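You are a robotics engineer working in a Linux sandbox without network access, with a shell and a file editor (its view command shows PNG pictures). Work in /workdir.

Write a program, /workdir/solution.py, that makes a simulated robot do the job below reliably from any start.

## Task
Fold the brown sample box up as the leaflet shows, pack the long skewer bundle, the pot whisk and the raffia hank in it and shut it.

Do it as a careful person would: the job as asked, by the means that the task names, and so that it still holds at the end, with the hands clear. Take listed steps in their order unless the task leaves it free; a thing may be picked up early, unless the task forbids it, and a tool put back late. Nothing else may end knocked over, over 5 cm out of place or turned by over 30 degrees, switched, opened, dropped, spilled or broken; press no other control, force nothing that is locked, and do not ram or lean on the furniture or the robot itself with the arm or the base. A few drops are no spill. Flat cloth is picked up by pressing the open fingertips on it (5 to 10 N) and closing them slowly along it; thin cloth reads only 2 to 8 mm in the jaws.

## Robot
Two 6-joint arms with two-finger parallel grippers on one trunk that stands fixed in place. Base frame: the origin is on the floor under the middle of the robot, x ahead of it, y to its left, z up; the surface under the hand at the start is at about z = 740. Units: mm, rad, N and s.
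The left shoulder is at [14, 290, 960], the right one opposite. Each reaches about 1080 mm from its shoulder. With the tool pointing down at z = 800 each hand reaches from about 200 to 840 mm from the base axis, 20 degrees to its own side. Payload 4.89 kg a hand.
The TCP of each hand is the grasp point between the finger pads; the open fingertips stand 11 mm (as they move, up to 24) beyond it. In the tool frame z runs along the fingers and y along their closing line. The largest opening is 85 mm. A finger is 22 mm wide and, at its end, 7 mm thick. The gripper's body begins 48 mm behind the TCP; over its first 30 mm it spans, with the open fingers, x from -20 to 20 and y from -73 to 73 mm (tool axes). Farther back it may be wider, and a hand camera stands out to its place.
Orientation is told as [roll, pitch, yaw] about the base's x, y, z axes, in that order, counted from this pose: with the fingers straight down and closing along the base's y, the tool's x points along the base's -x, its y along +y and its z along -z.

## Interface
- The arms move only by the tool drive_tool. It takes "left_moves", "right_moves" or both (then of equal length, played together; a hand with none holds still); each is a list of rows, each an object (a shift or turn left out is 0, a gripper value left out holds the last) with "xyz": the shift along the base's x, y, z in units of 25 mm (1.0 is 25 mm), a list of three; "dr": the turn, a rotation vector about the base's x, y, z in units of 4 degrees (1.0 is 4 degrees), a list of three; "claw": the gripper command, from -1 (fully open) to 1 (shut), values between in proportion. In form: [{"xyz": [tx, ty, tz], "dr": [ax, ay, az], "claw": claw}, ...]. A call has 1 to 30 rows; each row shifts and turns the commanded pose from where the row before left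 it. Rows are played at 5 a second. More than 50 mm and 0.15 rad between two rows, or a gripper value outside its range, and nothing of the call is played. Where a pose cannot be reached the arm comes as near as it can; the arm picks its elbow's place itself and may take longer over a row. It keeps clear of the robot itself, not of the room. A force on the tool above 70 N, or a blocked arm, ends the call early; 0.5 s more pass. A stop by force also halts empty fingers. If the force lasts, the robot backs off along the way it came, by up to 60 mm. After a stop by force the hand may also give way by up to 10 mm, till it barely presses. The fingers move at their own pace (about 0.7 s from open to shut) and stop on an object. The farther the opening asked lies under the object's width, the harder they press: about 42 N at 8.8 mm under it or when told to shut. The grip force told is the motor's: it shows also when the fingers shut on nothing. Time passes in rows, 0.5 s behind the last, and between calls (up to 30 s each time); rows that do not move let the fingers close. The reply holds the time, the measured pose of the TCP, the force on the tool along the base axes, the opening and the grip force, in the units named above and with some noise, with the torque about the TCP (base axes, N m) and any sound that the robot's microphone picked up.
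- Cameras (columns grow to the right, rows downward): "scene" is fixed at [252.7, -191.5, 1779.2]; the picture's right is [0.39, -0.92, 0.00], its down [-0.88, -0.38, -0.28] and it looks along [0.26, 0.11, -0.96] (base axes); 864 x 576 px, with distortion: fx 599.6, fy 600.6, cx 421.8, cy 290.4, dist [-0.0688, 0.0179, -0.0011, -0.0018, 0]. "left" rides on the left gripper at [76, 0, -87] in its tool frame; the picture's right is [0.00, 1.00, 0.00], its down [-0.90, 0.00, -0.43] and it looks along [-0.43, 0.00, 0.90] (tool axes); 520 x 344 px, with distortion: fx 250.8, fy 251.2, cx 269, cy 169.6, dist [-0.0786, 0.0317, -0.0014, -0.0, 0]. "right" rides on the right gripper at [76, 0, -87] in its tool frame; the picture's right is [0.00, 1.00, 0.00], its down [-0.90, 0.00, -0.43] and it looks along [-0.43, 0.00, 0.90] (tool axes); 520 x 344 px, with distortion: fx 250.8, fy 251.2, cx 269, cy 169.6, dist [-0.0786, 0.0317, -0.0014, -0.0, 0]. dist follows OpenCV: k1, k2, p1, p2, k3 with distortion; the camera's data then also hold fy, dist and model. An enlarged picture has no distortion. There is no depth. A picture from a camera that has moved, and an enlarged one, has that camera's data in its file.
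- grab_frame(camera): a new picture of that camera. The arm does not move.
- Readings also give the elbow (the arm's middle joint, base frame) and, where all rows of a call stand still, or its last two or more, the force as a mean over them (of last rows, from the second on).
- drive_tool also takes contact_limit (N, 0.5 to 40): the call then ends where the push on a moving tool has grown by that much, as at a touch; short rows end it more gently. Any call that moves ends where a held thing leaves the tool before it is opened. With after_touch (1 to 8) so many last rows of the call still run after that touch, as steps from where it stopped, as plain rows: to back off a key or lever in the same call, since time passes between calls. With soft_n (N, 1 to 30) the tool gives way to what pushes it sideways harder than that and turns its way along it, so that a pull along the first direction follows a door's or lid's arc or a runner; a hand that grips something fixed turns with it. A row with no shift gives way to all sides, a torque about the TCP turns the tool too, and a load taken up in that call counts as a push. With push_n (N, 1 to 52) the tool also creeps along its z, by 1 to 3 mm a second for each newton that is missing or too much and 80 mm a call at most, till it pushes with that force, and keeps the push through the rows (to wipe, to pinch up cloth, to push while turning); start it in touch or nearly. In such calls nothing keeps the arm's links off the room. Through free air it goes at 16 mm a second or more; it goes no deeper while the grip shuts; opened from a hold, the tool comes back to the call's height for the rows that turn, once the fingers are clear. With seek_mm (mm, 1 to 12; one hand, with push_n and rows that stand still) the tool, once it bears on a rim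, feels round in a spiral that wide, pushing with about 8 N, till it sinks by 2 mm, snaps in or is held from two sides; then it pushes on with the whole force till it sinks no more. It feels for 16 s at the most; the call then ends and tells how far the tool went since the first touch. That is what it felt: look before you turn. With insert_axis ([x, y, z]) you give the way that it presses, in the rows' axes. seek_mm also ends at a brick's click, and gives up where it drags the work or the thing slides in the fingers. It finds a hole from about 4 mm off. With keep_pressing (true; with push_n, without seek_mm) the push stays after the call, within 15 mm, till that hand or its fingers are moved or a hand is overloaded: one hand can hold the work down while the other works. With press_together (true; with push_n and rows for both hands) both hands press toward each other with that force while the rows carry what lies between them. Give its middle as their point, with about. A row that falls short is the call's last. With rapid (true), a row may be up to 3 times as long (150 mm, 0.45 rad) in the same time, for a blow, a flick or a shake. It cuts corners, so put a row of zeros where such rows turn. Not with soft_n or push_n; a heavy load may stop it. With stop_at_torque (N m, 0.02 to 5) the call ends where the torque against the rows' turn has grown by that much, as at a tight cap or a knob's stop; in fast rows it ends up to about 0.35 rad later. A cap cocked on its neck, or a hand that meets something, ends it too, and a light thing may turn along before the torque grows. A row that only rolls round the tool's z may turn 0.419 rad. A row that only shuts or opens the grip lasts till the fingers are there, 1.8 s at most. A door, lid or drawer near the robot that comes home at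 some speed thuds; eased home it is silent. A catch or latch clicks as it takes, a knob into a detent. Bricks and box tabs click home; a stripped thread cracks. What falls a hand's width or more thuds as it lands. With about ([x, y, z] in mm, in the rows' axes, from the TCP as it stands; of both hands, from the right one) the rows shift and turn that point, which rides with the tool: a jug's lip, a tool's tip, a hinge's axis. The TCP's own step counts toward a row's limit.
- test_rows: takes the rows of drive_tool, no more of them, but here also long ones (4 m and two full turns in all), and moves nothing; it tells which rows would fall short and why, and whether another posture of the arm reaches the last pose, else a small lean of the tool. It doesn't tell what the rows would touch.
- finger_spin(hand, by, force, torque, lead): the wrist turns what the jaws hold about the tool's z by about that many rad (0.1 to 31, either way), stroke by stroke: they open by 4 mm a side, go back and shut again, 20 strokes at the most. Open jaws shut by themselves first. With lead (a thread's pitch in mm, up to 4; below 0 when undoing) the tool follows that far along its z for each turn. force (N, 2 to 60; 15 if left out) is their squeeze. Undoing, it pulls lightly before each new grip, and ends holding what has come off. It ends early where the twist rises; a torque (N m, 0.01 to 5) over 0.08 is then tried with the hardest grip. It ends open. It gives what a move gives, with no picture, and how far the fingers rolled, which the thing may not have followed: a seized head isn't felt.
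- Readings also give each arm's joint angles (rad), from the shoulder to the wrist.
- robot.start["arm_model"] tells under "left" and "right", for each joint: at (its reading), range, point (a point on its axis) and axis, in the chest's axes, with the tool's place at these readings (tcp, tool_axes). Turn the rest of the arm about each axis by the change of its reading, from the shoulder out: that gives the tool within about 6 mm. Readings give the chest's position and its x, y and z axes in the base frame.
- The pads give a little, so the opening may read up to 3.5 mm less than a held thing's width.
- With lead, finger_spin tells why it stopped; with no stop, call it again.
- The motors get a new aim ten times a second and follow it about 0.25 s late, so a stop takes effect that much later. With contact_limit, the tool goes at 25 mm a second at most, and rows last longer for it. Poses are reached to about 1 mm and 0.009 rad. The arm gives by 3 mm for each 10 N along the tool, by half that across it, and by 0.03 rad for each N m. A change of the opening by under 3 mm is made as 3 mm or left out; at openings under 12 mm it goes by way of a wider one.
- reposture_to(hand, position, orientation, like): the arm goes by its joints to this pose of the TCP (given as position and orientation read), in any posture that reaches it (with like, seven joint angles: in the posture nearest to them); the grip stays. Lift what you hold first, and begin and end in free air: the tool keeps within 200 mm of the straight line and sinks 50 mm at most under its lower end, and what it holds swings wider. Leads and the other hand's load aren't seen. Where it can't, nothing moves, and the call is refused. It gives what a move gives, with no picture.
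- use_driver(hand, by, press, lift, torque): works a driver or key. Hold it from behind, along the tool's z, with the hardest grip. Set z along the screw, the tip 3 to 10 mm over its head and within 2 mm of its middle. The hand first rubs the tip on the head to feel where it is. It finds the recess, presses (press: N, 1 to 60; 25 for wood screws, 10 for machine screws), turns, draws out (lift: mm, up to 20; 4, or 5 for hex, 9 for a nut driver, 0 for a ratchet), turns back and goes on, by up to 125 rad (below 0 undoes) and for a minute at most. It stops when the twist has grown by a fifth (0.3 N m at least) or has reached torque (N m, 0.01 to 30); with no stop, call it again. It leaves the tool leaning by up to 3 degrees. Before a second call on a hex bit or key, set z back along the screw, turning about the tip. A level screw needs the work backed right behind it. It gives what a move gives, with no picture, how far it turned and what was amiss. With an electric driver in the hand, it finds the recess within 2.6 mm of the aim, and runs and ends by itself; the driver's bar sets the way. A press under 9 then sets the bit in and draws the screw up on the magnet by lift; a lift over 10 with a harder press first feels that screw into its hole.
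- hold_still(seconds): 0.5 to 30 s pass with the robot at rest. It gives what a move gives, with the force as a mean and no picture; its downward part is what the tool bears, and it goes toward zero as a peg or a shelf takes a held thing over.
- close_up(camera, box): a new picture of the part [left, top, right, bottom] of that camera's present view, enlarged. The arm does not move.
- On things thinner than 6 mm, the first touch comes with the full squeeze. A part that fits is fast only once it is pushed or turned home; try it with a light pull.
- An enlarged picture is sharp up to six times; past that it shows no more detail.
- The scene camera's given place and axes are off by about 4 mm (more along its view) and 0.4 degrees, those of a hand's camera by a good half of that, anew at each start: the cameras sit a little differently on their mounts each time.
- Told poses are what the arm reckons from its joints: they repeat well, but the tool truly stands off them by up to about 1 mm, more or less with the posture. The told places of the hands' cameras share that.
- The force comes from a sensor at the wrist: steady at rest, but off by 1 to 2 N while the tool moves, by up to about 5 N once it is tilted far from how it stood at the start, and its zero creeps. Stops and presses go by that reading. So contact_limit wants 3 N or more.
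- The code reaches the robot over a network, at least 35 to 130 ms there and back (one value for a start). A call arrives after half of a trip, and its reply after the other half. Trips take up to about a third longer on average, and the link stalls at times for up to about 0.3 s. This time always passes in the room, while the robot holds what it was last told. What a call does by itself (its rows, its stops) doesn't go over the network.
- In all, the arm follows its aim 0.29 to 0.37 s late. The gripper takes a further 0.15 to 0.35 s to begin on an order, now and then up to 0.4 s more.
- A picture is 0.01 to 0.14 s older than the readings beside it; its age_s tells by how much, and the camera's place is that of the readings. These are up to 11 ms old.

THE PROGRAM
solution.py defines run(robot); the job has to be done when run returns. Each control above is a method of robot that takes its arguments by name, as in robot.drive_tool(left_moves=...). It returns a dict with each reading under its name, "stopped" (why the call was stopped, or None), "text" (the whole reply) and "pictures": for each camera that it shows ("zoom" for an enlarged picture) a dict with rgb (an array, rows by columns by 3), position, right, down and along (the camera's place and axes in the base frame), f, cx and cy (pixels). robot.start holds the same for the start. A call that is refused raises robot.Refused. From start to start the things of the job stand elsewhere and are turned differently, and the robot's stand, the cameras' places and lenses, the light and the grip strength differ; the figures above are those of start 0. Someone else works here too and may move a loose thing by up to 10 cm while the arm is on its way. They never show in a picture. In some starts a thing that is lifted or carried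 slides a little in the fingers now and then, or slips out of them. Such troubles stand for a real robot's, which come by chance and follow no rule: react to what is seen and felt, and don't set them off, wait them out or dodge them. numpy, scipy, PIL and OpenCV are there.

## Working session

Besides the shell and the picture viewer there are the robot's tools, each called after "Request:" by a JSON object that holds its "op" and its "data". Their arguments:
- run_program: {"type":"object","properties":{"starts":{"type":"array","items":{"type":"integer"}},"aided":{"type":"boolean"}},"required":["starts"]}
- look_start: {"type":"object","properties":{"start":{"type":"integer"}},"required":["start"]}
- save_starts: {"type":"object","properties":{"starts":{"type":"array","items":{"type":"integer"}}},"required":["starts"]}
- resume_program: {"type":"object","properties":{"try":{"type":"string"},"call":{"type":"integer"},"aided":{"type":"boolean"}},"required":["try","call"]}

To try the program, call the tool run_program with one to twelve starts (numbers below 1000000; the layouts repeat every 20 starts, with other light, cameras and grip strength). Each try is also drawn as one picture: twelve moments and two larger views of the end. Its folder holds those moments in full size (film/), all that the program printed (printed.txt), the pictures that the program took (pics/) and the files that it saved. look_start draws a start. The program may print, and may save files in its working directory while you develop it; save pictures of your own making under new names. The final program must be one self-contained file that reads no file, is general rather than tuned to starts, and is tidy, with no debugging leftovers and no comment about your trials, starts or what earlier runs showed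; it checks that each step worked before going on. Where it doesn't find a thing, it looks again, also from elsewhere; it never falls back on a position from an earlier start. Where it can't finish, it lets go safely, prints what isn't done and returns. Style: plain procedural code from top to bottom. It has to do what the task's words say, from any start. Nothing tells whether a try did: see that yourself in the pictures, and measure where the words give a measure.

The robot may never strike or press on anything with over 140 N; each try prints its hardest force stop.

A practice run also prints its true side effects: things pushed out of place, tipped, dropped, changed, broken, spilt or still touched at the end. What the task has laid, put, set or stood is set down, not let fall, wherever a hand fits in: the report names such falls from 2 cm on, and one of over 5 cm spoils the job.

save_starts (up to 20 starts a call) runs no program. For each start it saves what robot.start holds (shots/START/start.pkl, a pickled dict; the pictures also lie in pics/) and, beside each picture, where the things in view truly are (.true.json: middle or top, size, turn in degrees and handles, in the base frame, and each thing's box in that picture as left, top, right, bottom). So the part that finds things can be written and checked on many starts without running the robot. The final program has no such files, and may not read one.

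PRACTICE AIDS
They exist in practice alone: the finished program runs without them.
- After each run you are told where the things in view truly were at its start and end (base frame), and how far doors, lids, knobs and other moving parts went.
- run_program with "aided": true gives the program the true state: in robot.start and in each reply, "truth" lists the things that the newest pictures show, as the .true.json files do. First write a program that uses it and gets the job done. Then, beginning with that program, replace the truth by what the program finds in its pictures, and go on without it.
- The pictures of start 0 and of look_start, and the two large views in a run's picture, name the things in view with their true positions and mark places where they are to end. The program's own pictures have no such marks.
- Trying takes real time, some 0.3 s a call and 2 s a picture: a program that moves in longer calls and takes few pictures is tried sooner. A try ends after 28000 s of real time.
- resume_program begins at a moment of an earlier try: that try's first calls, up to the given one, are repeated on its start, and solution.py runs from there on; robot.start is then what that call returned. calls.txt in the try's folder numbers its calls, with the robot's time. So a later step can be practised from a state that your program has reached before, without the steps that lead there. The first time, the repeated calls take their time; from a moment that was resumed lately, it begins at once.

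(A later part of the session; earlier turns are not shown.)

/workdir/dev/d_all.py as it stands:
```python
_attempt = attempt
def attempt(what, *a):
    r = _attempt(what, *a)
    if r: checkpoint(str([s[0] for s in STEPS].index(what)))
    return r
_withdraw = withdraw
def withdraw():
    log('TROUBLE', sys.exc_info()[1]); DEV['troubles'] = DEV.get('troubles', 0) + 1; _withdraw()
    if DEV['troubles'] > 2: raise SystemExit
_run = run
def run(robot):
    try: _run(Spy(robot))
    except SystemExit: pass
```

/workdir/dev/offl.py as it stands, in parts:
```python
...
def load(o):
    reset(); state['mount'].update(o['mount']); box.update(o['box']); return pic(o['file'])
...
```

```bash
cd /workdir && cut -c1-230 runs/048_start36/log.txt
```

```text
resumed
[123] let_go:595 L(-0.9,54.6,25.9) F(-1,-1,-2) w0.0/33N |d -1.5,-0.4,0.2 NS=89 FS=88 NFE=92 FFE=92 NBE=-42 FBE=-42
[124] hover:437 L(0.7,54.2,55.1) F(-2,-0,-1) w0.0/33N R(-10.3,-219.1,280.5) F(-0,0,0) w85.1 |d -1.5,-0.4,0.2 
  [125] LOCATE True 1.00 at 438.2,126.5,-1.4 err 1.0,1.3,-0.2 
[126] hold_down:588 L(1.7,53.5,8.4) F(-1,-1,-0) w0.0/31N |d -1.0,-1.3,0.2 
[127] keep_pressing:575 L(1.7,53.8,7.6) F(-8,-2,36) w0.0/31N |d -0.8,-1.3,0.3 
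[128] look:427 R(-0.8,-183.5,283.1) F(0,-0,-0) w85.1 |d -0.6,-1.1,0.3 
  [129] LOCATE True 1.00 at 438.3,126.1,-1.4 err 0.7,0.7,-0.3 FW=1(0) WT=-0 IW=-0
[130] prise:614 R(-0.7,-120.9,12.5) F(0,1,-0) w70.5 |d -0.3,-0.5,0.2 
[131] prise:616 R(-0.7,-111.2,2.9) F(0,-22,2) w73.2/12N |d 0.3,1.9,0.2 
[132] prise:619 R(-0.8,-89.3,40.4) F(1,-8,4) w71.6/5N |d 0.5,2.5,-0.3 WT=49 IW=15
[133] prise:620 R(-1.0,-121.7,10.5) F(0,1,-0) w70.5 |d 0.7,1.9,-0.4 WT=22
[134] look:427 R(-0.6,-182.9,282.2) F(0,0,-1) w83.2 |d 0.9,1.9,-0.4 
  [135] LOCATE True 0.99 at 440.2,128.7,-1.6 err 1.0,0.7,0.2 FW=2(1) WT=21(22) IW=1(1)
[136] roll_front:716 R(-1.1,-138.2,39.5) F(-1,1,0) w69.5 |d -1.0,-1.3,-0.1 
[137] roll_front:717 R(-1.2,-105.7,55.2) F(-1,-1,-1) w69.9 |d -1.0,-1.5,-0.1 tilt2 FW=7 WT=30 IW=4 BW=2
[138] roll_front:718 R(-0.5,-42.5,71.9) F(1,-2,0) w30.8 |d -1.0,-1.7,-0.2 FW=82 WT=35 IW=5
[139] roll_front:719 R(-0.1,-24.6,31.2) F(-1,-1,9) w31.2 |d -0.8,-1.7,-0.2 FS=90 FW=91 WT=98 IW=13
[140] roll_front:719 R(-0.1,-24.6,31.2) F(-1,-1,9) w31.2 |d -0.8,-1.7,-0.2 
[141] roll_front:720 R(0.0,-79.1,97.3) F(0,1,-0) w30.4 |d -0.8,-1.7,-0.2 FW=52 WT=56
[142] look:427 R(-0.8,16.3,282.8) F(0,0,-1) w85.1 |d -0.8,-1.7,-0.2 
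  [143] LOCATE True 0.97 at 439.9,127.7,-1.6 err 0.5,0.7,0.1 FW=51(52) WT=50(56) IW=11(1)
[144] tuck_front:733 R(-62.2,-124.6,75.1) F(-1,1,0) w42.4 |d -0.5,-0.7,-0.1 
[145] tuck_front:734 R(-61.9,-119.1,50.0) F(-1,1,0) w42.4 |d -0.5,-0.7,-0.1 
[146] tuck_front:735 R(-60.9,-50.6,35.2) F(0,-3,3) w41.6 |d -0.5,-0.7,-0.1 FW=91 WT=85 IW=4
[147] tuck_front:735 R(-60.3,-57.9,15.1) F(2,0,-1) w26.8/7N |d -0.5,-0.7,-0.1 NS=91 WT=97 IW=46 // stopped in row 9 (right hand): the held thing left the tool; the commanded pose is now the
[148] tuck_front:735 R(-60.5,-57.9,14.5) F(1,-6,11) w26.4/6N |d -0.5,-0.7,-0.1 
[149] tuck_front:740 R(-60.8,-57.4,7.9) F(2,-2,5) w27.9/5N |d -0.5,-0.7,-0.1 IW=50
[150] tuck_front:740 R(-61.0,-59.5,7.5) F(-0,-5,2) w29.6/8N |d -0.7,-0.7,-0.2 IW=54
[151] tuck_front:740 R(-61.5,-68.3,9.2) F(-2,-17,9) w14.1/41N |d -0.7,-0.3,-0.3 tilt1 NFE=90 FFE=90 WT=70 IW=110
[152] tuck_front:740 R(-61.3,-68.0,10.1) F(-3,-6,6) w14.1/37N |d -0.5,0.1,-0.3 tilt1 
[153] tuck_front:740 R(-61.2,-66.1,10.6) F(-1,-1,5) w10.1/38N |d -0.5,0.1,-0.3 tilt2 
[154] tuck_front:740 R(-61.3,-66.1,7.8) F(-1,3,-4) w9.1/35N |d -0.5,-0.3,-0.3 WT=69 IW=112
[155] tuck_front:740 R(-60.9,-66.2,6.6) F(-7,-5,34) w9.1/36N |d -0.5,-0.5,-0.3 WT=71 IW=109
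[156] tuck_front:741 R(-61.1,-65.9,0.2) F(-4,-1,16) w31.5 |d -0.5,-0.5,-0.3 WT=76 IW=102
[157] tuck_front:742 R(-60.5,-66.5,59.1) F(0,0,-0) w30.0 |d -0.5,-0.5,-0.3 
[158] look:427 R(0.3,16.7,281.5) F(0,-0,-1) w85.1 |d -0.5,-0.5,-0.3 
  [159] LOCATE True 0.95 at 439.9,127.7,-1.8 err 0.5,0.5,0.1 FW=89(89) WT=3(77) IW=0(102)
[160] look:427 R(0.3,16.7,281.6) F(0,0,-1) w85.1 |d -0.5,-0.5,-0.1 
  [161] LOCATE True 0.97 at 439.9,126.8,-1.9 err 0.5,-0.4,0.1 
[162] press_front:748 R(-20.1,-63.0,49.8) F(0,1,-0) w0.0/33N |d -0.5,0.0,-0.1 
[163] press_front:749 R(-20.0,-62.0,39.8) F(-6,-2,30) w0.0/31N |d -0.5,0.0,-0.1 WT=94 IW=85 // heard: click, click
[164] press_front:750 R(-19.8,-63.6,59.5) F(0,0,-0) w0.0/32N |d -0.5,0.0,-0.1 
[165] look:427 R(0.6,16.3,281.4) F(0,0,-1) w85.1 |d -0.5,0.0,-0.1 
  [166] LOCATE True 0.96 at 439.9,127.6,-1.9 err 0.5,0.8,0.1 FW=89(89) WT=3(94) IW=1(85)
[167] look:427 R(0.6,16.5,281.8) F(1,0,-0) w85.1 |d -0.5,-0.8,-0.1 
  [168] LOCATE True 0.95 at 440.2,126.7,-1.8 err 0.8,-0.1,0.2 
[169] let_go:595 L(-1.5,53.8,25.2) F(-1,-1,-2) w0.0/33N |d -2.6,-0.5,-0.2 
== checkpoint 4 call 169 t=409.1
[170] hover:437 L(-9.2,319.9,279.7) F(-1,-0,0) w85.1 R(0.7,-17.7,54.7) F(-0,1,0) w0.0/33N |d -2.6,-0.5,-0.2 
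  [171] LOCATE True 1.00 at 437.5,127.3,-1.7 err -0.1,1.1,0.2 
[172] hold_down:588 R(1.3,-16.5,8.1) F(-1,1,2) w0.0/31N |d 0.1,-1.1,-0.2 
[173] keep_pressing:575 R(1.3,-17.0,7.7) F(-6,-1,26) w0.0/31N |d 0.1,-1.1,-0.2 
[174] look:427 L(-0.7,33.6,281.6) F(-1,0,-0) w85.1 |d 0.1,-1.1,-0.2 
  [175] LOCATE True 1.00 at 437.8,125.8,-1.7 err 0.2,-0.4,0.3 
[176] fold_ear:683 L(161.8,62.1,13.4) F(-0,0,0) w15.6 |d -0.0,0.4,-0.2 
[177] fold_ear:684 L(100.3,65.6,13.5) F(-0,1,-1) w32.9 |d -0.0,0.4,-0.2 FBE=115
[178] fold_ear:686 L(109.1,41.3,14.2) F(-1,6,2) w8.0/26N |d -0.0,0.4,-0.2 FBE=172
[179] fold_ear:687 L(102.0,83.8,13.3) F(-0,-1,-0) w34.0 |d -0.0,0.4,-0.2 FBE=91
[180] fold_ear:688 L(101.9,83.0,55.7) F(-0,0,-0) w34.0 |d -0.0,0.4,-0.2 
[181] look:427 L(-1.3,93.5,282.6) F(-1,0,-1) w85.1 |d -0.0,0.4,-0.2 
  [182] LOCATE True 0.97 at 438.1,126.4,-1.6 err 0.3,0.2,0.2 FBE=90(91)
[183] fold_ear:683 L(-162.4,61.0,13.6) F(-1,0,-0) w15.6 |d -0.3,-0.2,-0.2 
[184] fold_ear:684 L(-101.0,65.7,13.6) F(-0,1,0) w30.4 |d -0.3,-0.2,-0.2 NBE=116
[185] fold_ear:686 L(-108.7,39.3,13.9) F(3,1,-0) w8.0/24N |d -0.3,-0.2,-0.2 NBE=172
[186] fold_ear:687 L(-102.8,83.2,13.9) F(-0,-0,-0) w35.1 |d -0.1,-0.2,-0.2 NBE=93
[187] fold_ear:688 L(-103.1,83.2,55.8) F(-1,0,-1) w35.1 |d -0.1,-0.2,-0.2 
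[188] look:427 L(-1.0,93.5,282.6) F(-0,-0,0) w85.1 |d -0.1,-0.2,-0.2 
  [189] LOCATE True 0.99 at 438.2,126.6,-1.6 err 0.2,0.4,0.3 NBE=90(93)
[190] let_go:595 R(0.0,-16.4,26.9) F(-1,1,-0) w0.0/33N |d -0.6,-0.8,-0.3 
== checkpoint 5 call 190 t=462.5
[191] hover:437 L(-10.2,319.1,280.6) F(-1,-0,-0) w85.1 R(-61.9,155.4,55.1) F(-1,0,0) w0.0/33N |d -0.5,-0.8,-0.2 
  [192] LOCATE True 1.00 at 437.0,126.8,-1.9 err -0.8,1.0,-0.0 
[193] hold_down:588 R(-61.8,154.9,8.4) F(-1,1,1) w0.0/31N |d 0.8,-1.0,0.0 
[194] keep_pressing:575 R(-61.8,155.0,7.6) F(-6,-5,30) w0.0/31N |d 0.8,-1.0,0.0 
[195] look:427 L(-0.9,214.0,282.9) F(-1,0,-1) w85.1 |d 0.8,-1.0,0.0 
  [196] LOCATE True 1.00 at 436.8,126.2,-1.8 err -1.0,0.4,-0.0 FW=2(0)
[197] prise:614 L(108.2,179.9,12.4) F(-0,1,0) w70.5 |d 0.9,-0.5,-0.1 
[198] prise:616 L(98.7,181.4,6.0) F(21,3,-0) w73.2/11N |d 0.6,0.8,0.6 FW=6
[199] prise:619 L(87.5,181.4,27.1) F(10,3,4) w72.0/7N |d 0.6,0.8,0.6 FW=53
[200] prise:620 L(109.3,180.1,10.3) F(-1,0,-0) w70.5 |d 0.6,0.8,0.6 FW=24
[201] fold_over:631 L(74.7,179.7,24.3) F(4,0,-4) w70.9 |d 0.6,0.8,0.6 FW=84
[202] fold_over:634 L(69.4,180.1,12.8) F(-0,0,4) w29.6 |d 0.6,0.8,0.6 FW=158
[203] fold_over:634 L(69.4,180.1,12.7) F(-1,0,4) w29.6 |d 0.6,0.8,0.6 
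[204] fold_over:636 L(115.2,179.8,47.2) F(-1,0,-0) w29.6 |d 0.6,0.8,0.6 FW=90
[205] look:427 L(0.2,213.8,282.0) F(-0,1,-0) w84.7 |d 0.5,1.0,0.6 
  [206] LOCATE True 1.00 at 436.2,127.5,-1.6 err -1.2,0.3,-0.3 FW=90(90)
[207] let_go:595 R(-60.5,154.4,22.6) F(-0,1,-0) w0.0/32N |d 1.5,-1.2,0.4 
== checkpoint 6 call 207 t=505.5
[208] hover:437 L(61.7,193.9,55.5) F(-2,-1,-1) w0.0/33N R(-9.5,-219.5,280.4) F(-0,0,-1) w85.1 |d 1.5,-1.2,0.4 
  [209] LOCATE True 0.99 at 438.4,126.9,-1.5 err 0.8,0.6,-0.3 
[210] hold_down:588 L(61.4,194.7,8.2) F(-2,-1,-1) w0.0/32N |d -0.8,-0.6,0.3 
[211] keep_pressing:575 L(61.5,194.7,7.6) F(-7,-4,30) w0.0/31N |d -0.8,-0.6,0.3 
[212] look:427 R(0.6,147.0,282.3) F(0,0,-0) w85.1 |d -0.8,-0.4,0.3 
  [213] LOCATE True 0.98 at 437.9,127.0,-1.4 err 0.3,0.5,-0.2 NW=2(0)
[214] prise:614 R(-108.7,181.3,11.4) F(0,1,-0) w69.9 |d -0.3,-0.5,0.2 
[215] prise:616 R(-97.4,181.2,2.6) F(-15,1,1) w72.0/9N |d 3.5,-0.2,0.2 
[216] prise:619 R(-84.6,181.2,25.7) F(-12,-3,5) w72.0/8N |d 5.8,0.0,0.4 NW=50
[217] prise:620 R(-109.1,180.8,9.5) F(0,1,-1) w69.9 |d 5.8,0.0,0.4 NW=22
[218] fold_over:631 R(-74.4,181.2,23.8) F(-4,2,-2) w70.5 |d 5.8,0.0,0.4 NW=76
[219] fold_over:634 R(-68.5,181.4,14.2) F(-0,0,4) w30.0 |d 5.8,0.0,0.4 NW=150
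[220] fold_over:634 R(-68.5,181.4,14.2) F(0,0,4) w30.0 |d 5.8,0.0,0.4 
[221] fold_over:636 R(-114.7,180.5,45.9) F(0,1,-1) w29.6 |d 5.8,0.0,0.4 NW=86
[222] look:427 R(-0.0,146.9,282.2) F(0,1,-1) w85.1 |d 5.8,0.0,0.4 
  [223] LOCATE True 0.99 at 444.1,127.8,-1.0 err 0.4,0.8,0.0 NW=87(86)
[224] let_go:595 L(57.6,193.0,26.2) F(-2,-1,-2) w0.0/33N |d -2.9,-1.0,0.1 
== checkpoint 7 call 224 t=551.9
[225] hover:437 L(-9.9,320.2,280.6) F(-0,0,-1) w85.1 R(0.0,129.4,55.1) F(-0,1,0) w0.0/33N |d -2.9,-1.0,0.1 
  [226] LOCATE True 1.00 at 441.4,127.2,-0.7 err 0.1,0.5,0.2 
[227] hold_down:588 R(0.2,128.2,8.0) F(-1,1,1) w0.0/31N |d -0.1,-0.5,-0.2 
[228] keep_pressing:575 R(0.4,128.4,7.4) F(-7,-5,36) w0.0/31N |d -0.1,-0.5,-0.2 
[229] look:427 L(0.2,222.1,282.1) F(-1,-0,-0) w85.1 |d 0.3,-0.5,-0.2 
  [230] LOCATE True 1.00 at 440.9,128.5,-0.9 err -0.9,1.7,0.1 FLA=-1(0)
[231] prise:614 L(0.7,238.7,11.2) F(-1,-0,0) w69.2 |d 0.9,-1.7,-0.1 
[232] prise:616 L(0.9,226.9,3.1) F(-1,17,2) w71.6/9N |d 0.9,-1.7,-0.1 
[233] prise:619 L(1.0,215.5,26.0) F(-3,14,7) w71.6/9N |d 0.9,-2.0,-0.0 FLA=50
[234] prise:620 L(1.3,239.4,8.9) F(-1,0,-0) w69.2 |d 0.9,-2.0,-0.0 FLA=22
[235] fold_over:631 L(0.7,205.2,23.8) F(-1,5,-3) w69.5 |d 0.9,-2.0,-0.0 FLA=76
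[236] fold_over:634 L(1.1,205.5,20.6) F(-2,3,5) w30.4 |d 0.9,-2.0,-0.0 FLA=125
[237] fold_over:636 L(0.6,245.4,45.9) F(-1,-0,-0) w30.0 |d 0.9,-2.0,-0.0 FLA=70
[238] look:427 L(0.7,223.9,282.1) F(-1,-0,-0) w85.1 |d 0.9,-1.7,-0.1 
[239] look:427 L(0.3,220.7,281.8) F(-1,-0,-0) w85.1 |d 0.9,-1.7,-0.1 
  [240] LOCATE True 1.00 at 441.2,128.5,-0.8 err -0.5,1.8,0.1 FLA=72(70)
[241] let_go:595 R(0.3,126.7,19.3) F(-1,1,-0) w0.0/33N |d 0.5,-2.0,-0.1 
== checkpoint 8 call 241 t=600.2
[242] hover:437 L(-10.0,319.2,279.0) F(-1,1,-0) w85.1 R(0.6,-18.3,54.7) F(-0,1,0) w0.0/33N |d 0.6,-2.1,-0.1 
  [243] LOCATE True 1.00 at 441.8,127.2,-0.8 err -0.0,0.8,0.1 
[244] hold_down:588 R(0.1,-18.2,8.2) F(-1,1,0) w0.0/33N |d 0.0,-0.8,-0.1 
[245] keep_pressing:575 R(0.2,-18.3,7.6) F(-6,-2,25) w0.0/32N |d 0.0,-0.6,-0.1 
[246] look:427 L(-1.3,182.9,281.8) F(-1,1,-0) w85.1 |d 0.0,-0.6,-0.1 
  [247] LOCATE True 1.00 at 441.9,127.4,-0.8 err 0.1,0.8,0.1 BW=2(0) LID=-3(0)
[248] lift_by_flap:815 L(-0.6,248.6,44.2) F(-2,-0,-1) w30.0 |d -0.1,-0.8,-0.1 
[249] lift_by_flap:816 L(-0.0,237.6,12.5) F(-1,-1,-0) w2.9/35N |d -0.1,-0.6,-0.1 FLA=72
[250] lift_by_flap:818 L(0.1,213.3,91.2) F(1,2,1) w2.9/36N |d 0.3,-0.6,-0.1 BW=25 LID=4 FLA=68
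[251] lift_by_flap:819 L(-0.0,206.7,128.2) F(-1,0,-0) w30.0 |d 0.3,-0.6,-0.1 BW=17
[252] raise_back:847 L(1.0,206.8,257.5) F(-1,-0,0) w30.0 |d 0.3,-0.6,-0.1 
[253] look:427 L(0.7,183.4,281.4) F(-1,0,0) w84.7 |d 0.3,-0.6,-0.1 
  [254] LOCATE True 1.00 at 442.4,127.4,-0.8 err 0.2,0.6,0.1 BW=17(17) LID=-0(0)
[255] push_back_wall_up:829 L(1.0,278.6,16.9) F(-2,-1,-2) w0.0/30N |d -0.2,-0.6,-0.1 
[256] push_back_wall_up:830 L(0.9,85.3,98.2) F(-1,1,-1) w0.0/31N |d -0.2,-0.4,-0.2 BW=80 LID=10
[257] push_back_wall_up:830 L(1.4,78.2,95.2) F(-2,1,-1) w0.0/31N |d -0.2,-0.4,-0.2 BW=84
[258] raise_back:845 L(0.0,256.2,87.5) F(-2,-2,-2) w0.0/29N |d 0.0,-0.4,-0.3 BW=37
[259] raise_back:847 L(0.1,256.3,218.1) F(-3,-1,-2) w0.0/29N |d 0.0,-0.4,-0.3 
[260] look:427 L(0.6,184.0,281.5) F(-1,-0,-0) w85.1 |d 0.2,-0.4,-0.3 
  [261] LOCATE True 1.00 at 442.6,126.7,-0.9 err 0.0,-0.3,0.2 BW=36(37) LID=2(1)
[262] let_go:595 R(0.0,-17.3,27.0) F(-0,1,-1) w0.0/33N |d -0.0,0.3,-0.2 
== checkpoint 9 call 262 t=663.8
[263] hover:437 L(-9.4,320.2,279.1) F(-1,-0,-0) w85.1 R(-1.2,-0.3,189.7) F(0,1,-1) w85.1 |d -0.0,0.3,-0.2 
  [264] LOCATE True 1.00 at 442.2,127.0,-0.9 err -0.4,-0.0,0.2 
[266] seek_good:923 R(-51.5,-398.7,382.3) F(1,1,-0) w85.1 |d 0.5,0.0,-0.1 
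  [267] SPOT skewer bundle uv [ -21. -374.] a -105 err -1,1,0 z15 tilt0
[268] pick:941 R(-22.3,-375.4,170.0) F(0,0,-0) w85.1 |d 0.5,0.0,-0.2 
  [269] SPOT skewer bundle uv [ -20. -373.] a -105 err 0,2,0 z15 tilt0
[270] pick:949 R(-21.1,-374.4,70.5) F(1,1,-0) w47.1 |d 0.4,0.0,-0.1 
[271] pick:950 R(-21.0,-374.5,7.3) F(0,1,-1) w47.1 |d 0.4,0.0,-0.1 
[272] pick:952 R(-20.9,-374.5,7.5) F(0,1,-1) w22.8/41N |d 0.4,0.0,-0.1 
[273] pick:955 R(-21.6,-374.2,54.9) F(1,0,-1) w22.8/41N |d 0.4,0.0,-0.1 
  [274] LOCATE True 1.00 at 442.2,126.9,-0.9 err -0.4,-0.1,0.1 
[275] put_in:978 R(-1.2,-35.4,54.4) F(0,0,-1) w22.8/41N |d 0.4,0.1,-0.2 
  [276] LOCATE True 0.11 at 442.2,126.9,-0.8 err -0.4,-0.1,0.2 
[277] put_in:978 R(-1.0,-35.6,54.5) F(0,0,-1) w22.8/41N |d 0.4,0.1,-0.2 
  [278] SPOT skewer bundle uv [  3. -35.] a 180 err 5,1,0 z62 tilt0
[279] put_in:983 R(-4.4,-35.8,55.3) F(0,0,-1) w22.8/41N |d 0.4,0.1,-0.2 
[280] set_down:961 R(-3.8,-35.1,6.5) F(0,-0,0) w22.8/41N |d 0.4,0.1,-0.2  // stopped in row 13 (right hand): the force on the tool changed by as much as was asked; the
[281] set_down:965 R(-4.0,-35.2,8.0) F(0,0,-0) w29.3 |d 0.2,-3.9,-0.2 
[282] set_down:966 R(-4.1,-35.8,68.2) F(-0,0,-1) w29.3 |d 0.2,-3.9,-0.2 
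[283] hover:437 L(-11.0,320.0,280.0) F(-1,-0,-0) w85.1 R(-0.3,-0.5,189.6) F(0,1,-0) w84.7 |d 0.2,-3.9,-0.2 
  [284] LOCATE True 1.00 at 442.5,124.6,-1.0 err 0.1,1.6,0.0 
  [285] SPOT skewer bundle uv [ -3. -35.] a 180 err 1,1,0 z14 tilt0
[286] seek_good:923 R(-50.0,-395.6,381.5) F(0,0,-1) w84.7 |d -0.1,-1.6,-0.0 
  [287] SPOT pot whisk uv [  35. -388.] a 75 err -2,1,0 z13 tilt0
[288] pick:941 R(35.1,-388.6,169.8) F(0,1,-0) w84.7 |d -0.2,-1.6,-0.1 
  [289] SPOT pot whisk uv [  37. -388.] a 75 err 0,1,0 z13 tilt0
[290] pick:949 R(37.4,-388.0,70.3) F(1,1,-1) w46.0 |d -0.4,-1.6,-0.0 
[291] pick:950 R(38.1,-388.2,7.9) F(1,0,-1) w46.0 |d -0.4,-1.6,-0.0 
[292] pick:952 R(37.7,-388.4,8.5) F(1,0,-1) w22.0/41N |d -0.4,-1.6,-0.0 
[293] pick:955 R(37.4,-388.4,55.3) F(0,1,-1) w22.0/41N |d -0.4,-1.6,-0.0 
  [294] LOCATE True 1.00 at 442.5,124.6,-1.0 err 0.4,1.6,0.0 
[295] put_in:978 R(-0.1,0.9,55.0) F(1,-0,-1) w21.7/41N |d -0.1,-1.6,-0.1 
  [296] LOCATE True 1.00 at 442.5,124.7,-1.0 err 0.1,1.7,0.1 
[297] put_in:978 R(0.1,0.6,55.2) F(1,0,-1) w21.7/41N |d -0.1,-1.7,-0.1 
  [298] SPOT pot whisk uv [ 3. -1.] a -4 err 2,-2,-4 z59 tilt0
[299] put_in:983 R(-1.9,0.9,55.1) F(1,0,-1) w21.7/41N |d -0.1,-1.7,-0.1 
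[300] set_down:961 R(-2.3,0.7,7.3) F(1,1,0) w21.7/41N |d -0.1,-1.7,-0.1  // stopped in row 13 (right hand): the force on the tool changed by as much as was asked; the
[301] set_down:965 R(-2.2,0.8,8.9) F(1,1,-0) w27.9 |d -0.1,-1.7,-0.1 
[302] set_down:966 R(-2.5,0.4,68.7) F(1,1,-1) w27.9 |d -0.1,-1.7,-0.1 
[303] hover:437 L(-9.9,319.6,280.3) F(-1,0,0) w85.1 R(-0.0,0.2,190.3) F(0,0,-1) w84.7 |d -0.1,-1.7,-0.1 
  [304] LOCATE True 1.00 at 442.6,124.6,-1.0 err 0.2,1.6,0.1 
  [305] SPOT skewer bundle uv [ -3. -36.] a 180 err 2,2,0 z14 tilt0
  [305] SPOT pot whisk uv [-0.  3.] a 1 err 2,2,1 z12 tilt0
[306] seek_good:923 R(-49.7,-395.5,382.0) F(1,1,-1) w84.7 |d -0.1,-1.6,-0.1 
  [307] SPOT raffia hank uv [  93. -402.] a -105 err -2,1,0 z13 tilt0
[308] pick:941 R(93.7,-402.0,169.9) F(1,1,-0) w84.7 |d -0.2,-1.6,-0.1 
  [309] SPOT raffia hank uv [  95. -402.] a -104 err 0,1,1 z13 tilt0
[310] pick:949 R(95.3,-402.0,70.1) F(0,0,-1) w52.1 |d -0.2,-1.6,-0.1 
[311] pick:950 R(95.7,-402.3,7.8) F(1,0,-1) w52.1 |d -0.2,-1.6,-0.1 
[312] pick:952 R(95.8,-402.5,8.3) F(1,0,-1) w27.9/40N |d -0.2,-1.6,-0.1 
[313] pick:955 R(95.8,-402.1,55.8) F(1,0,-1) w27.9/42N |d -0.2,-1.6,-0.1 
  [314] LOCATE True 1.00 at 442.4,124.5,-0.9 err 0.1,1.5,0.2 
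[315] put_in:978 R(0.8,38.1,55.6) F(1,0,-1) w27.9/41N |d -0.0,-1.5,-0.1 
  [316] LOCATE True 1.00 at 442.5,124.7,-0.9 err 0.1,1.7,0.1 
[317] put_in:978 R(0.7,37.8,55.7) F(1,0,-1) w27.9/41N |d -0.1,-1.7,-0.1 
  [318] SPOT raffia hank uv [ 4. 40.] a 180 err 4,1,0 z61 tilt0
[319] put_in:983 R(-3.2,37.8,55.9) F(1,0,-1) w27.9/41N |d -0.1,-1.7,-0.1 
[320] set_down:961 R(-2.9,38.2,7.4) F(0,-1,2) w27.9/41N |d -0.1,-1.7,-0.1  // stopped in row 13 (right hand): the force on the tool changed by as much as was asked; the
[321] set_down:965 R(-3.1,38.3,8.9) F(0,0,-1) w33.6 |d -0.1,-1.7,-0.1 
[322] set_down:966 R(-3.5,38.2,69.0) F(0,1,-1) w33.6 |d -0.1,-1.7,-0.1 
[323] hover:437 L(-9.7,319.7,280.3) F(-1,1,-0) w85.1 R(-0.8,-0.5,189.4) F(1,1,-1) w84.7 |d -0.1,-1.7,-0.1 
  [324] LOCATE True 1.00 at 442.5,124.7,-1.0 err 0.1,1.7,0.1 
  [325] SPOT skewer bundle uv [ -3. -36.] a 180 err 1,2,0 z15 tilt0
  [325] SPOT pot whisk uv [-0.  4.] a 7 err 1,7,6 z12 tilt0
  [325] SPOT raffia hank uv [-4. 39.] a 180 err 0,1,0 z12 tilt0
== checkpoint 10 call 325 t=783.7
[326] hover:437 L(-10.2,320.4,279.9) F(-1,0,-0) w85.1 R(-0.5,-70.2,57.1) F(0,1,-0) w0.0/30N |d -0.1,-1.7,-0.1 
  [327] LOCATE True 1.00 at 442.3,124.4,-1.0 err -0.1,1.4,0.1 
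[328] guide_flap:1012 R(-0.1,-69.7,41.3) F(0,1,-1) w0.0/30N |d 0.1,-1.4,-0.1 
[329] keep_pressing:575 R(-0.0,-69.1,40.4) F(-4,-2,19) w0.0/31N |d 0.3,-1.4,-0.1 
[330] push_back_wall_up:829 L(-0.4,257.9,84.5) F(-3,-1,-2) w0.0/33N |d 0.3,-1.4,-0.1 
[331] push_back_wall_up:830 L(0.3,77.2,95.5) F(-3,1,-0) w0.0/31N |d 0.4,-1.4,-0.1 BW=87 LID=6
[332] shut_lid:1023 L(-0.1,0.3,51.8) F(-2,9,13) w0.0/31N |d 1.4,-7.4,-0.1 NBE=114 FBE=114 BW=92 LID=79 FLA=113
[333] shut_lid:1024 R(-0.3,-94.8,53.9) F(0,1,-1) w0.0/30N |d 1.0,-9.1,-0.1 NBE=101 FBE=101 LID=84 FLA=94
[334] shut_lid:1026 R(-10.7,-219.8,280.2) F(1,1,-2) w85.1 |d 1.1,-9.4,-0.1 NBE=97 FBE=97
[335] shut_lid:1029 L(-0.1,-2.6,41.4) F(-4,1,10) w0.0/31N |d 1.1,-9.4,-0.1 NBE=93 FBE=91 LID=92 FLA=88
[336] shut_lid:1031 L(-0.5,-2.6,67.8) F(-2,-0,-1) w0.0/33N |d 1.1,-9.4,-0.1 NBE=90 FBE=89 BW=86
[337] look:427 L(-0.5,223.8,281.0) F(-0,1,-0) w85.1 |d 1.0,-9.4,-0.1 
  [338] LOCATE True 1.00 at 443.2,116.2,-1.3 err -0.1,1.2,-0.2 BW=91(86) LID=92(92)
== checkpoint 11 call 338 t=823.2
```

```bash
cd /workdir && for s in 29 32 20; do echo == $s; grep -E "slide_blank:54[2-8]|lay_square call|LOCATE" runs/046_start$s/log.txt | awk '/checkpoint lay_square/{exit} {print}' | cut -c1-215 | grep -v LOCATE; done; for r in 045_start20 045_start25 044_start29; do echo == $r; grep -E "slide_blank" runs/$r/log.txt | cut -c1-215| head -20; done; grep -n "70 N" -r runs/046_start36/calls.txt | cut -c1-600
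```

```text
== 29
[24] slide_blank:542 L(-130.6,-131.1,-0.1) F(0,0,3) w0.0/32N R(155.4,128.1,0.1) F(1,1,5) w0.0/32N |d -0.2,-0.8,0.1 
[25] slide_blank:546 L(-128.0,-127.7,-0.1) F(2,0,4) w0.0/32N R(148.2,124.6,0.2) F(-1,-1,1) w0.0/32N |d -0.2,-0.8,0.1  // stopped in row 4 (right hand): the force on the tool changed by as much as was asked; the 
[34] slide_blank:542 L(-130.9,-132.1,0.1) F(-0,0,5) w0.0/32N R(154.6,127.2,0.0) F(1,0,5) w0.0/32N |d -0.2,-1.0,0.1 
[35] slide_blank:546 L(-130.6,-131.8,0.1) F(0,1,3) w0.0/33N R(152.8,126.5,0.0) F(-1,-1,3) w0.0/33N |d -0.2,-1.0,0.1  // stopped in row 3 (right hand): the force on the tool changed by as much as was asked; the 
[45] slide_blank:542 L(-131.3,-131.2,-0.1) F(0,-0,3) w0.0/32N R(153.7,127.7,0.1) F(1,1,2) w0.0/32N |d -0.1,-0.8,0.1 
[46] slide_blank:546 L(-125.4,-126.2,-0.2) F(0,1,-0) w0.0/33N R(143.8,122.8,-0.1) F(-1,-1,0) w0.0/32N |d -0.1,-0.8,0.1  // stopped in row 5 (right hand): the force on the tool changed by as much as was asked; the 
[55] slide_blank:542 L(-130.0,-130.8,-0.1) F(0,0,3) w0.0/30N R(153.7,128.6,0.3) F(-0,0,2) w0.0/32N |d -0.2,-1.0,0.1 
[56] slide_blank:546 L(-129.0,-129.2,-0.0) F(0,1,3) w0.0/30N R(151.1,126.8,0.1) F(-1,-0,1) w0.0/32N |d -0.2,-1.0,0.1  // stopped in row 3 (right hand): the force on the tool changed by as much as was asked; the 
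[65] slide_blank:542 L(-130.9,-131.0,-0.1) F(1,-0,7) w0.0/32N R(153.6,127.8,0.1) F(1,0,4) w0.0/30N |d -0.3,-1.0,0.1 
[66] slide_blank:546 L(-130.6,-130.6,-0.1) F(1,1,3) w0.0/32N R(152.3,126.5,0.1) F(-2,-1,2) w0.0/30N |d -0.3,-1.0,0.1  // stopped in row 3 (right hand): the force on the tool changed by as much as was asked; the 
[76] slide_blank:542 L(-131.0,-130.6,-0.0) F(-1,0,2) w0.0/29N R(154.5,127.1,0.2) F(0,0,0) w0.0/32N |d -0.1,-1.0,0.1 
[77] slide_blank:546 L(-130.6,-138.5,0.2) F(-1,0,-0) w0.0/29N R(128.5,101.3,0.4) F(-0,-0,-1) w0.0/32N |d 3.3,17.8,-0.8  // stopped in row 10 (right hand): the force on the tool changed by as much as was asked; the
[86] slide_blank:542 L(-130.5,-132.2,0.1) F(1,-0,3) w0.0/32N R(153.4,127.2,-0.1) F(0,1,6) w0.0/32N |d -0.2,-0.7,0.2 
[87] slide_blank:546 L(-130.0,-131.3,0.1) F(1,1,2) w0.0/31N R(151.9,126.1,0.0) F(-2,-2,3) w0.0/32N |d -0.2,-0.7,0.2  // stopped in row 3 (right hand): the force on the tool changed by as much as was asked; the 
[97] slide_blank:542 L(-130.4,-130.8,-0.2) F(-1,-0,0) w0.0/33N R(153.5,127.9,0.1) F(1,1,2) w0.0/32N |d -0.2,-0.7,0.2 
[98] slide_blank:546 L(-132.8,-143.1,0.0) F(3,-1,5) w0.0/32N R(126.2,97.0,0.1) F(-0,-0,-1) w0.0/32N |d 4.4,22.9,-0.8  // stopped in row 11 (right hand): the force on the tool changed by as much as was asked; the
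== 32
[24] slide_blank:542 L(153.8,128.0,-0.0) F(0,-0,0) w0.0/30N R(-155.1,127.6,0.3) F(0,0,0) w0.0/30N |d -0.1,-0.6,-0.1 
[25] slide_blank:546 L(148.2,159.4,0.4) F(1,-0,-0) w0.0/30N R(-126.2,141.6,0.1) F(0,0,0) w0.0/30N |d -5.1,29.6,1.7 
[26] slide_blank:548 L(156.1,164.6,-0.0) F(0,0,-0) w0.0/29N R(-135.2,145.7,0.2) F(0,0,0) w0.0/30N |d -5.1,29.6,1.7 
[35] slide_blank:542 L(152.7,126.9,-0.1) F(0,0,2) w0.0/29N R(-131.4,-129.9,0.0) F(0,-0,2) w0.0/27N |d 0.0,-0.6,0.1 
[36] slide_blank:546 L(148.1,105.8,0.2) F(0,-0,1) w0.0/28N R(-135.7,-103.3,-0.1) F(-0,1,1) w0.0/27N |d -4.0,2.2,-6.9  // stopped in row 14 (left hand): the force on the tool changed by as much as was asked; the 
[45] slide_blank:542 L(153.5,128.2,-0.0) F(-0,0,4) w0.0/27N R(-129.7,-131.4,0.1) F(-0,-0,3) w0.0/30N |d -0.0,-0.5,0.1 
[46] slide_blank:546 L(145.0,122.5,0.2) F(0,0,-0) w0.0/26N R(-124.8,-126.4,-0.0) F(-0,1,1) w0.0/30N |d -0.0,-0.5,0.1  // stopped in row 5 (right hand): the force on the tool changed by as much as was asked; the 
[55] slide_blank:542 L(153.4,127.4,-0.0) F(0,1,2) w0.0/26N R(-130.2,-132.3,-0.1) F(-0,-0,2) w0.0/30N |d -0.1,-0.5,0.1 
[56] slide_blank:546 L(150.8,52.2,0.0) F(1,2,3) w0.0/26N R(-185.6,-52.2,-0.0) F(1,-2,3) w0.0/29N |d -21.3,-5.9,-25.0 
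[57] slide_blank:548 L(160.1,52.1,-0.0) F(-1,0,3) w0.0/26N R(-191.5,-54.5,0.1) F(2,1,2) w0.0/29N |d -21.3,-5.9,-25.0 
== 20
[24] slide_blank:542 L(153.8,128.5,-0.3) F(1,0,1) w0.0/34N R(-129.9,-131.3,0.4) F(0,-1,2) w0.0/33N |d -0.2,0.8,-0.0 
[25] slide_blank:546 L(99.2,132.7,0.0) F(-1,3,4) w0.0/34N R(-166.7,-99.4,0.4) F(1,-3,4) w0.0/32N |d -37.4,17.0,-1.2 
[26] slide_blank:548 L(108.8,136.3,-0.2) F(-0,-0,0) w0.0/34N R(-171.7,-103.4,0.4) F(0,-0,0) w0.0/32N |d -37.4,17.0,-1.2 
== 045_start20
== 045_start25
== 044_start29
[20] travel:221<slide_blank:495 L(-131.2,-131.1,199.8) F(-0,1,0) w0.0/32N R(154.4,127.5,199.7) F(0,0,-0) w0.0/32N |d 0.6,-1.4,0.1 
[23] slide_blank:498<lay_square:519 L(-131.1,-131.7,11.4) F(-0,0,0) w0.0/33N R(154.0,127.8,12.2) F(-0,-0,-0) w0.0/32N |d 0.0,-1.1,0.1 
[24] slide_blank:500<lay_square:519 L(-131.2,-131.6,0.7) F(-1,0,1) w0.0/32N R(154.3,127.6,1.3) F(-0,1,0) w0.0/32N |d 0.0,-1.1,0.1 
[25] slide_blank:502<lay_square:519 L(-135.3,-148.1,1.2) F(-1,1,-0) w0.0/32N R(123.9,93.2,2.7) F(-1,-1,2) w0.0/32N |d 6.0,20.5,-1.8  // stopped in row 12 (right hand): the force on the tool changed by as much as was
[26] slide_blank:505<lay_square:519 L(-135.1,-147.6,201.1) F(0,0,-1) w0.0/32N R(124.9,93.8,201.2) F(0,-0,-1) w0.0/32N |d 6.0,20.3,-1.7 
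[30] travel:221<slide_blank:495 L(-129.8,-131.1,199.4) F(-0,0,0) w0.0/32N R(154.1,128.4,197.4) F(0,0,-1) w0.0/32N |d -0.1,-1.0,-0.1 
[31] travel:221<slide_blank:495 L(-130.3,-130.3,200.5) F(-0,0,0) w0.0/32N R(154.0,127.2,200.3) F(1,0,-1) w0.0/32N |d -0.1,-1.0,-0.1 
[34] slide_blank:498<lay_square:519 L(-130.4,-130.7,11.7) F(-0,0,0) w0.0/32N R(153.5,127.1,12.1) F(-0,0,-1) w0.0/32N |d -0.1,-1.0,-0.1 
[35] slide_blank:500<lay_square:519 L(-130.3,-130.6,1.1) F(-0,0,0) w0.0/33N R(153.7,127.2,1.1) F(0,-0,-1) w0.0/33N |d -0.1,-1.0,-0.1 
[36] slide_blank:502<lay_square:519 L(-134.4,-148.5,1.0) F(-0,0,0) w0.0/32N R(123.5,91.9,2.9) F(-0,-1,1) w0.0/33N |d 6.9,20.4,-1.2  // stopped in row 12 (right hand): the force on the tool changed by as much as was 
[37] slide_blank:505<lay_square:519 L(-134.2,-148.5,201.0) F(-1,1,-1) w0.0/33N R(124.4,92.3,202.1) F(1,0,-1) w0.0/32N |d 6.9,20.2,-1.2 
[41] travel:221<slide_blank:495 L(-130.7,-130.0,199.6) F(-0,0,0) w0.0/32N R(155.6,128.6,198.4) F(-0,0,-1) w0.0/32N |d 0.2,-0.4,0.1 
[42] travel:221<slide_blank:495 L(-130.5,-131.3,199.8) F(-1,1,0) w0.0/33N R(153.3,127.6,200.1) F(0,1,-1) w0.0/33N |d 0.2,-0.4,0.1 
[45] slide_blank:498<lay_square:519 L(-131.1,-130.9,11.7) F(-1,0,-0) w0.0/32N R(152.6,127.6,12.0) F(0,0,-1) w0.0/32N |d 0.4,-0.4,0.1 
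[46] slide_blank:500<lay_square:519 L(-131.4,-130.8,0.7) F(-1,-0,0) w0.0/33N R(152.8,127.5,1.4) F(0,0,-0) w0.0/32N |d 0.4,-0.4,0.1 
[47] slide_blank:502<lay_square:519 L(-136.9,-156.0,0.6) F(-0,0,-1) w0.0/33N R(121.1,83.8,2.8) F(0,-1,1) w0.0/30N |d 7.4,26.6,-1.7  // stopped in row 14 (right hand): the force on the tool changed by as much as was 
[48] slide_blank:505<lay_square:519 L(-136.4,-156.1,200.8) F(-0,1,-0) w0.0/32N R(121.1,83.6,201.4) F(0,0,-1) w0.0/32N |d 7.4,26.4,-1.7 
[52] travel:221<slide_blank:495 L(-130.4,-130.7,199.4) F(-1,0,-0) w0.0/30N R(153.9,127.9,198.1) F(0,0,-1) w0.0/32N |d -0.0,-1.3,-0.3 
[55] slide_blank:498<lay_square:519 L(-131.0,-131.0,10.4) F(-0,0,0) w0.0/30N R(153.9,127.1,10.1) F(-0,1,-1) w0.0/32N |d 0.2,-1.0,-0.3 
[56] slide_blank:500<lay_square:519 L(-131.1,-131.3,0.7) F(-0,-0,0) w0.0/30N R(154.0,127.1,-0.1) F(0,0,-0) w0.0/32N |d 0.2,-1.0,-0.3  // stopped in row 6 (right hand): the force on the tool changed by as much as was
```

```bash
cd /workdir && ls runs/046_start36 runs/046_start29; sed -n 20,40p runs/046_start36/calls.txt | cut -c1-400; cat runs/046_start36/printed.txt | cut -c1-300 | head; for s in 29 36 32 20; do grep -m2 LOCATE runs/046_start$s/log.txt; done; python3 - <<'E'
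import json,glob
for i in (9,16,12,0):
    f=sorted(glob.glob(f'/workdir/shots/{i}/pics/*scene*.true.json'))[0]
    d=json.load(open(f))
    d=d if isinstance(d,list) else d.get('things',d)
    print(i,[(t['name'],t.get('centre') or t.get('top'),t.get('size')) for t in d if 'box ' not in t['name']])
E
```

```text
runs/046_start29:
calls.txt
film
film.png
log.txt
pics
printed.txt
solution.py
views.pkl

runs/046_start36:
calls.txt
cp_fold_ears_back.pkl
cp_fold_ears_front.pkl
cp_fold_front.pkl
cp_fold_sides.pkl
cp_lay_square.pkl
film
film.png
log.txt
pics
printed.txt
solution.py
views.pkl
20 61.6 s drive_tool
21 61.8 s grab_frame
22 61.9 s grab_frame
23 65.3 s drive_tool
24 67.2 s drive_tool
25 68.6 s drive_tool
26 70.7 s drive_tool
27 74.3 s drive_tool
28 74.4 s grab_frame
29 74.6 s grab_frame
30 78.8 s drive_tool
31 79.0 s grab_frame
32 79.1 s grab_frame
33 82.5 s drive_tool
34 84.4 s drive_tool
35 85.8 s drive_tool
36 87.8 s drive_tool
37 91.5 s drive_tool
38 91.6 s grab_frame
39 91.8 s grab_frame
40 96.2 s drive_tool
TROUBLE a hand cannot get to where it is needed
  [22] LOCATE True 0.93 at 469.2,64.0,-160.3 err 0.2,0.8,-0.1 
  [29] LOCATE True 0.99 at 469.1,63.8,-160.3 err 0.1,0.8,-0.3 
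  [22] LOCATE True 0.92 at 438.2,25.6,-2.7 err 0.2,0.6,0.1 
  [29] LOCATE True 0.98 at 438.2,26.2,-2.7 err 0.2,1.2,0.3 
  [22] LOCATE True 0.90 at 528.0,156.9,31.2 err 0.1,0.6,0.1 
  [30] LOCATE True 0.92 at 522.7,187.2,32.7 err -0.3,1.2,-0.3 
  [22] LOCATE True 0.97 at 533.8,143.0,2.0 err 0.2,-0.8,0.0 
  [30] LOCATE True 1.00 at 496.7,159.6,0.7 err 0.7,-0.4,-0.3 
9 [('brown sample box', [469.0, 63.0, 741.0], [223.0, 138.0, 3.0]), ('long skewer bundle', [558.0, -320.0, 755.0], [160.0, 23.0, 23.0]), ('pot whisk', [498.0, -321.0, 753.0], [147.0, 32.0, 18.0]), ('raffia hank', [438.0, -325.0, 753.0], [140.0, 28.0, 18.0]), ('goods tray', [498.0, -322.0, 746.0], [200.0, 200.0, 12.0]), ('napkin', [795.0, -350.0, 767.0], None)]
16 [('brown sample box', [438.0, 25.0, 741.0], [223.0, 138.0, 3.0]), ('long skewer bundle', [415.0, -248.0, 755.0], [160.0, 23.0, 23.0]), ('pot whisk', [473.0, -265.0, 753.0], [147.0, 32.0, 18.0]), ('raffia hank', [531.0, -280.0, 753.0], [140.0, 28.0, 18.0]), ('napkin', [745.0, -300.0, 767.0], None), ('leaflet', [790.0, 65.0, 873.0], [420.0, 193.0, 265.0]), ('goods tray', [473.0, -264.0, 746.0], [200.0, 200.0, 12.0])]
12 [('brown sample box', [528.0, 156.0, 741.0], [223.0, 138.0, 3.0]), ('long skewer bundle', [411.0, -103.0, 755.0], [160.0, 23.0, 23.0]), ('pot whisk', [469.0, -119.0, 753.0], [147.0, 32.0, 18.0]), ('raffia hank', [527.0, -133.0, 753.0], [140.0, 28.0, 18.0]), ('napkin', [845.0, -300.0, 767.0], None), ('goods tray', [469.0, -118.0, 746.0], [200.0, 200.0, 12.0])]
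0 [('brown sample box', [534.0, 143.0, 741.0], [223.0, 138.0, 3.0]), ('long skewer bundle', [497.0, -311.0, 755.0], [160.0, 23.0, 23.0]), ('pot whisk', [459.0, -265.0, 753.0], [147.0, 32.0, 18.0]), ('raffia hank', [419.0, -220.0, 753.0], [140.0, 28.0, 18.0]), ('napkin', [795.0, -300.0, 767.0], None), ('goods tray', [458.0, -266.0, 746.0], [200.0, 200.0, 12.0])]
```

```bash
cd /workdir && grep -rhoE "passed its limit[^/]{0,200}" runs/*/log.txt runs/*/printed.txt | sort | uniq -c | head; grep -n "slide_blank" -A22 runs/046_start36/solution.py | sed -n 14,26p; cat dev/d_push.py dev/d_stage.py; cat runs/045_start20/printed.txt | cut -c1-200 | head -40;  cat runs/045_start20/log.txt | cut -c1-200 | tail -40
```

```text
      1 passed its limit at 70 N (the reading
      1 passed its limit at 70 N (the readings
      3 passed its limit at 70 N (the readings are from after the stop); the commanded pose is now the measured one
      1 passed its limit at 72 N (the readings are from after the 
      1 passed its limit at 73 N (the readings are from after the 
      1 passed its limit at 77 N (the readings are from after the 
      1 passed its limit at 80 N (the readings are from after the 
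539-    if not locate([snap(hand) for hand in SIDE]) or np.linalg.norm(at(0, 0, 0) - at(0, 0, 0, before)) > 10:
540-        return
541-    play([cage(1, 12)], step=30)
542-    play([cage(1, -0.3)], step=3)
543-    pose = box
544-    if max(fingertips(hand)[2] for hand in SIDE) < TABLE + 1.6:
545-        stroke = [about_pivot(*target, box['yaw'] + angle) for angle in np.linspace(0, turn, int(abs(turn) / 6) + 2)]
546-        if not play([cage(0, -0.3)] + [cage(0, -0.3, pose) for pose in stroke], step=5, turn=3, contact_limit=12):
547-            pose = stroke[-1]
548-            play([cage(0.5, 0, pose)], step=5)
--
564:        slide_blank(room, target)
565-        travel({hand: high_pose(hand) for hand in SIDE})
def sync():
    t = true_pose(); box.update(x=t[0], y=t[1], yaw=t[2])
def run(robot):
    begin(Spy(robot)); state['table'] = 739.7; sync(); h = 'right'
    for cam, half, z in (((-1, 0), 6, 0.3), ((-1, 0), 6, 1.3), ((0, -1), 11, 0.3), ((0, -1), 11, 1.3), ((-1, -1), 12, 0.3), ((-1, -1), 12, 1.3)):
        sync(); P = lambda v, z: tip(at(0, v, z), orient(cam))
        log('--', cam, z)
        travel({h: P(-150.5 - half - 5, 8)}, 20); move(h, P(-150.5 - half - 5, z), step=4)
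        move(h, P(-150.5 - half + 8, z), step=4)
def run(robot):
    begin(Spy(robot))
    try: lay_square()
    except Trouble as e: print('TROUBLE', e)
    log('table', state['table']); checkpoint('square')
-- (-1, 0) 0.3
[1] travel:221<<module>:74 R(-0.4,-162.0,8.0) F(-1,-0,1) w0.0/34N |d 0.0,0.0,0.0 
[2] <module>:74<_run_code:88 R(-0.1,-162.1,0.2) F(0,0,0) w0.0/35N |d 0.0,0.0,0.0 
[3] <module>:74<_run_code:88 R(0.4,-149.1,-0.2) F(-0,-1,0) w0.0/35N |d 0.4,6.4,-0.1 
-- (-1, 0) 1.3
[4] travel:221<<module>:74 R(0.1,-162.7,7.3) F(-0,-1,1) w0.0/35N |d 0.0,0.0,0.0 
[5] <module>:74<_run_code:88 R(0.0,-162.6,0.8) F(-0,-0,1) w0.0/34N |d 0.0,0.0,0.0 
[6] <module>:74<_run_code:88 R(-0.1,-149.6,1.9) F(-0,-1,3) w0.0/35N |d -0.2,5.0,-0.0 
-- (0, -1) 0.3
[7] travel:221<<module>:74 R(-0.8,-167.3,7.5) F(0,-1,0) w0.0/34N |d 0.0,0.0,0.0 
[8] <module>:74<_run_code:88 R(-0.7,-167.3,0.2) F(-1,-1,1) w0.0/34N |d 0.0,0.0,0.0 
[9] <module>:74<_run_code:88 R(-0.9,-154.9,-0.2) F(0,-1,1) w0.0/35N |d -0.2,5.8,0.2 
-- (0, -1) 1.3
[10] travel:221<<module>:74 R(-0.6,-168.3,7.5) F(-0,-1,1) w0.0/34N |d 0.0,0.0,0.0 
[11] <module>:74<_run_code:88 R(-0.7,-168.2,0.9) F(-0,-0,1) w0.0/35N |d 0.0,0.0,0.0 
[12] <module>:74<_run_code:88 R(-0.4,-155.5,0.6) F(-0,-1,0) w0.0/35N |d 0.0,5.0,0.0 
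-- (-1, -1) 0.3
[13] travel:221<<module>:74 R(-0.3,-169.1,7.4) F(0,-1,1) w0.0/34N |d 0.0,0.0,0.0 
[14] <module>:74<_run_code:88 R(-0.5,-169.2,-0.1) F(-1,-1,2) w0.0/35N |d 0.0,0.0,0.0 
[15] <module>:74<_run_code:88 R(-0.4,-156.6,-0.1) F(0,-1,1) w0.0/35N |d -0.2,5.6,-0.1 
-- (-1, -1) 1.3
[16] travel:221<<module>:74 R(-0.7,-169.4,7.1) F(-0,0,1) w0.0/34N |d 0.0,0.0,0.0 
[17] <module>:74<_run_code:88 R(-0.8,-169.5,0.2) F(-0,-1,1) w0.0/35N |d 0.0,0.0,0.0 
[18] <module>:74<_run_code:88 R(-0.7,-156.3,0.7) F(0,-1,0) w0.0/35N |d -0.2,5.4,0.0 
```

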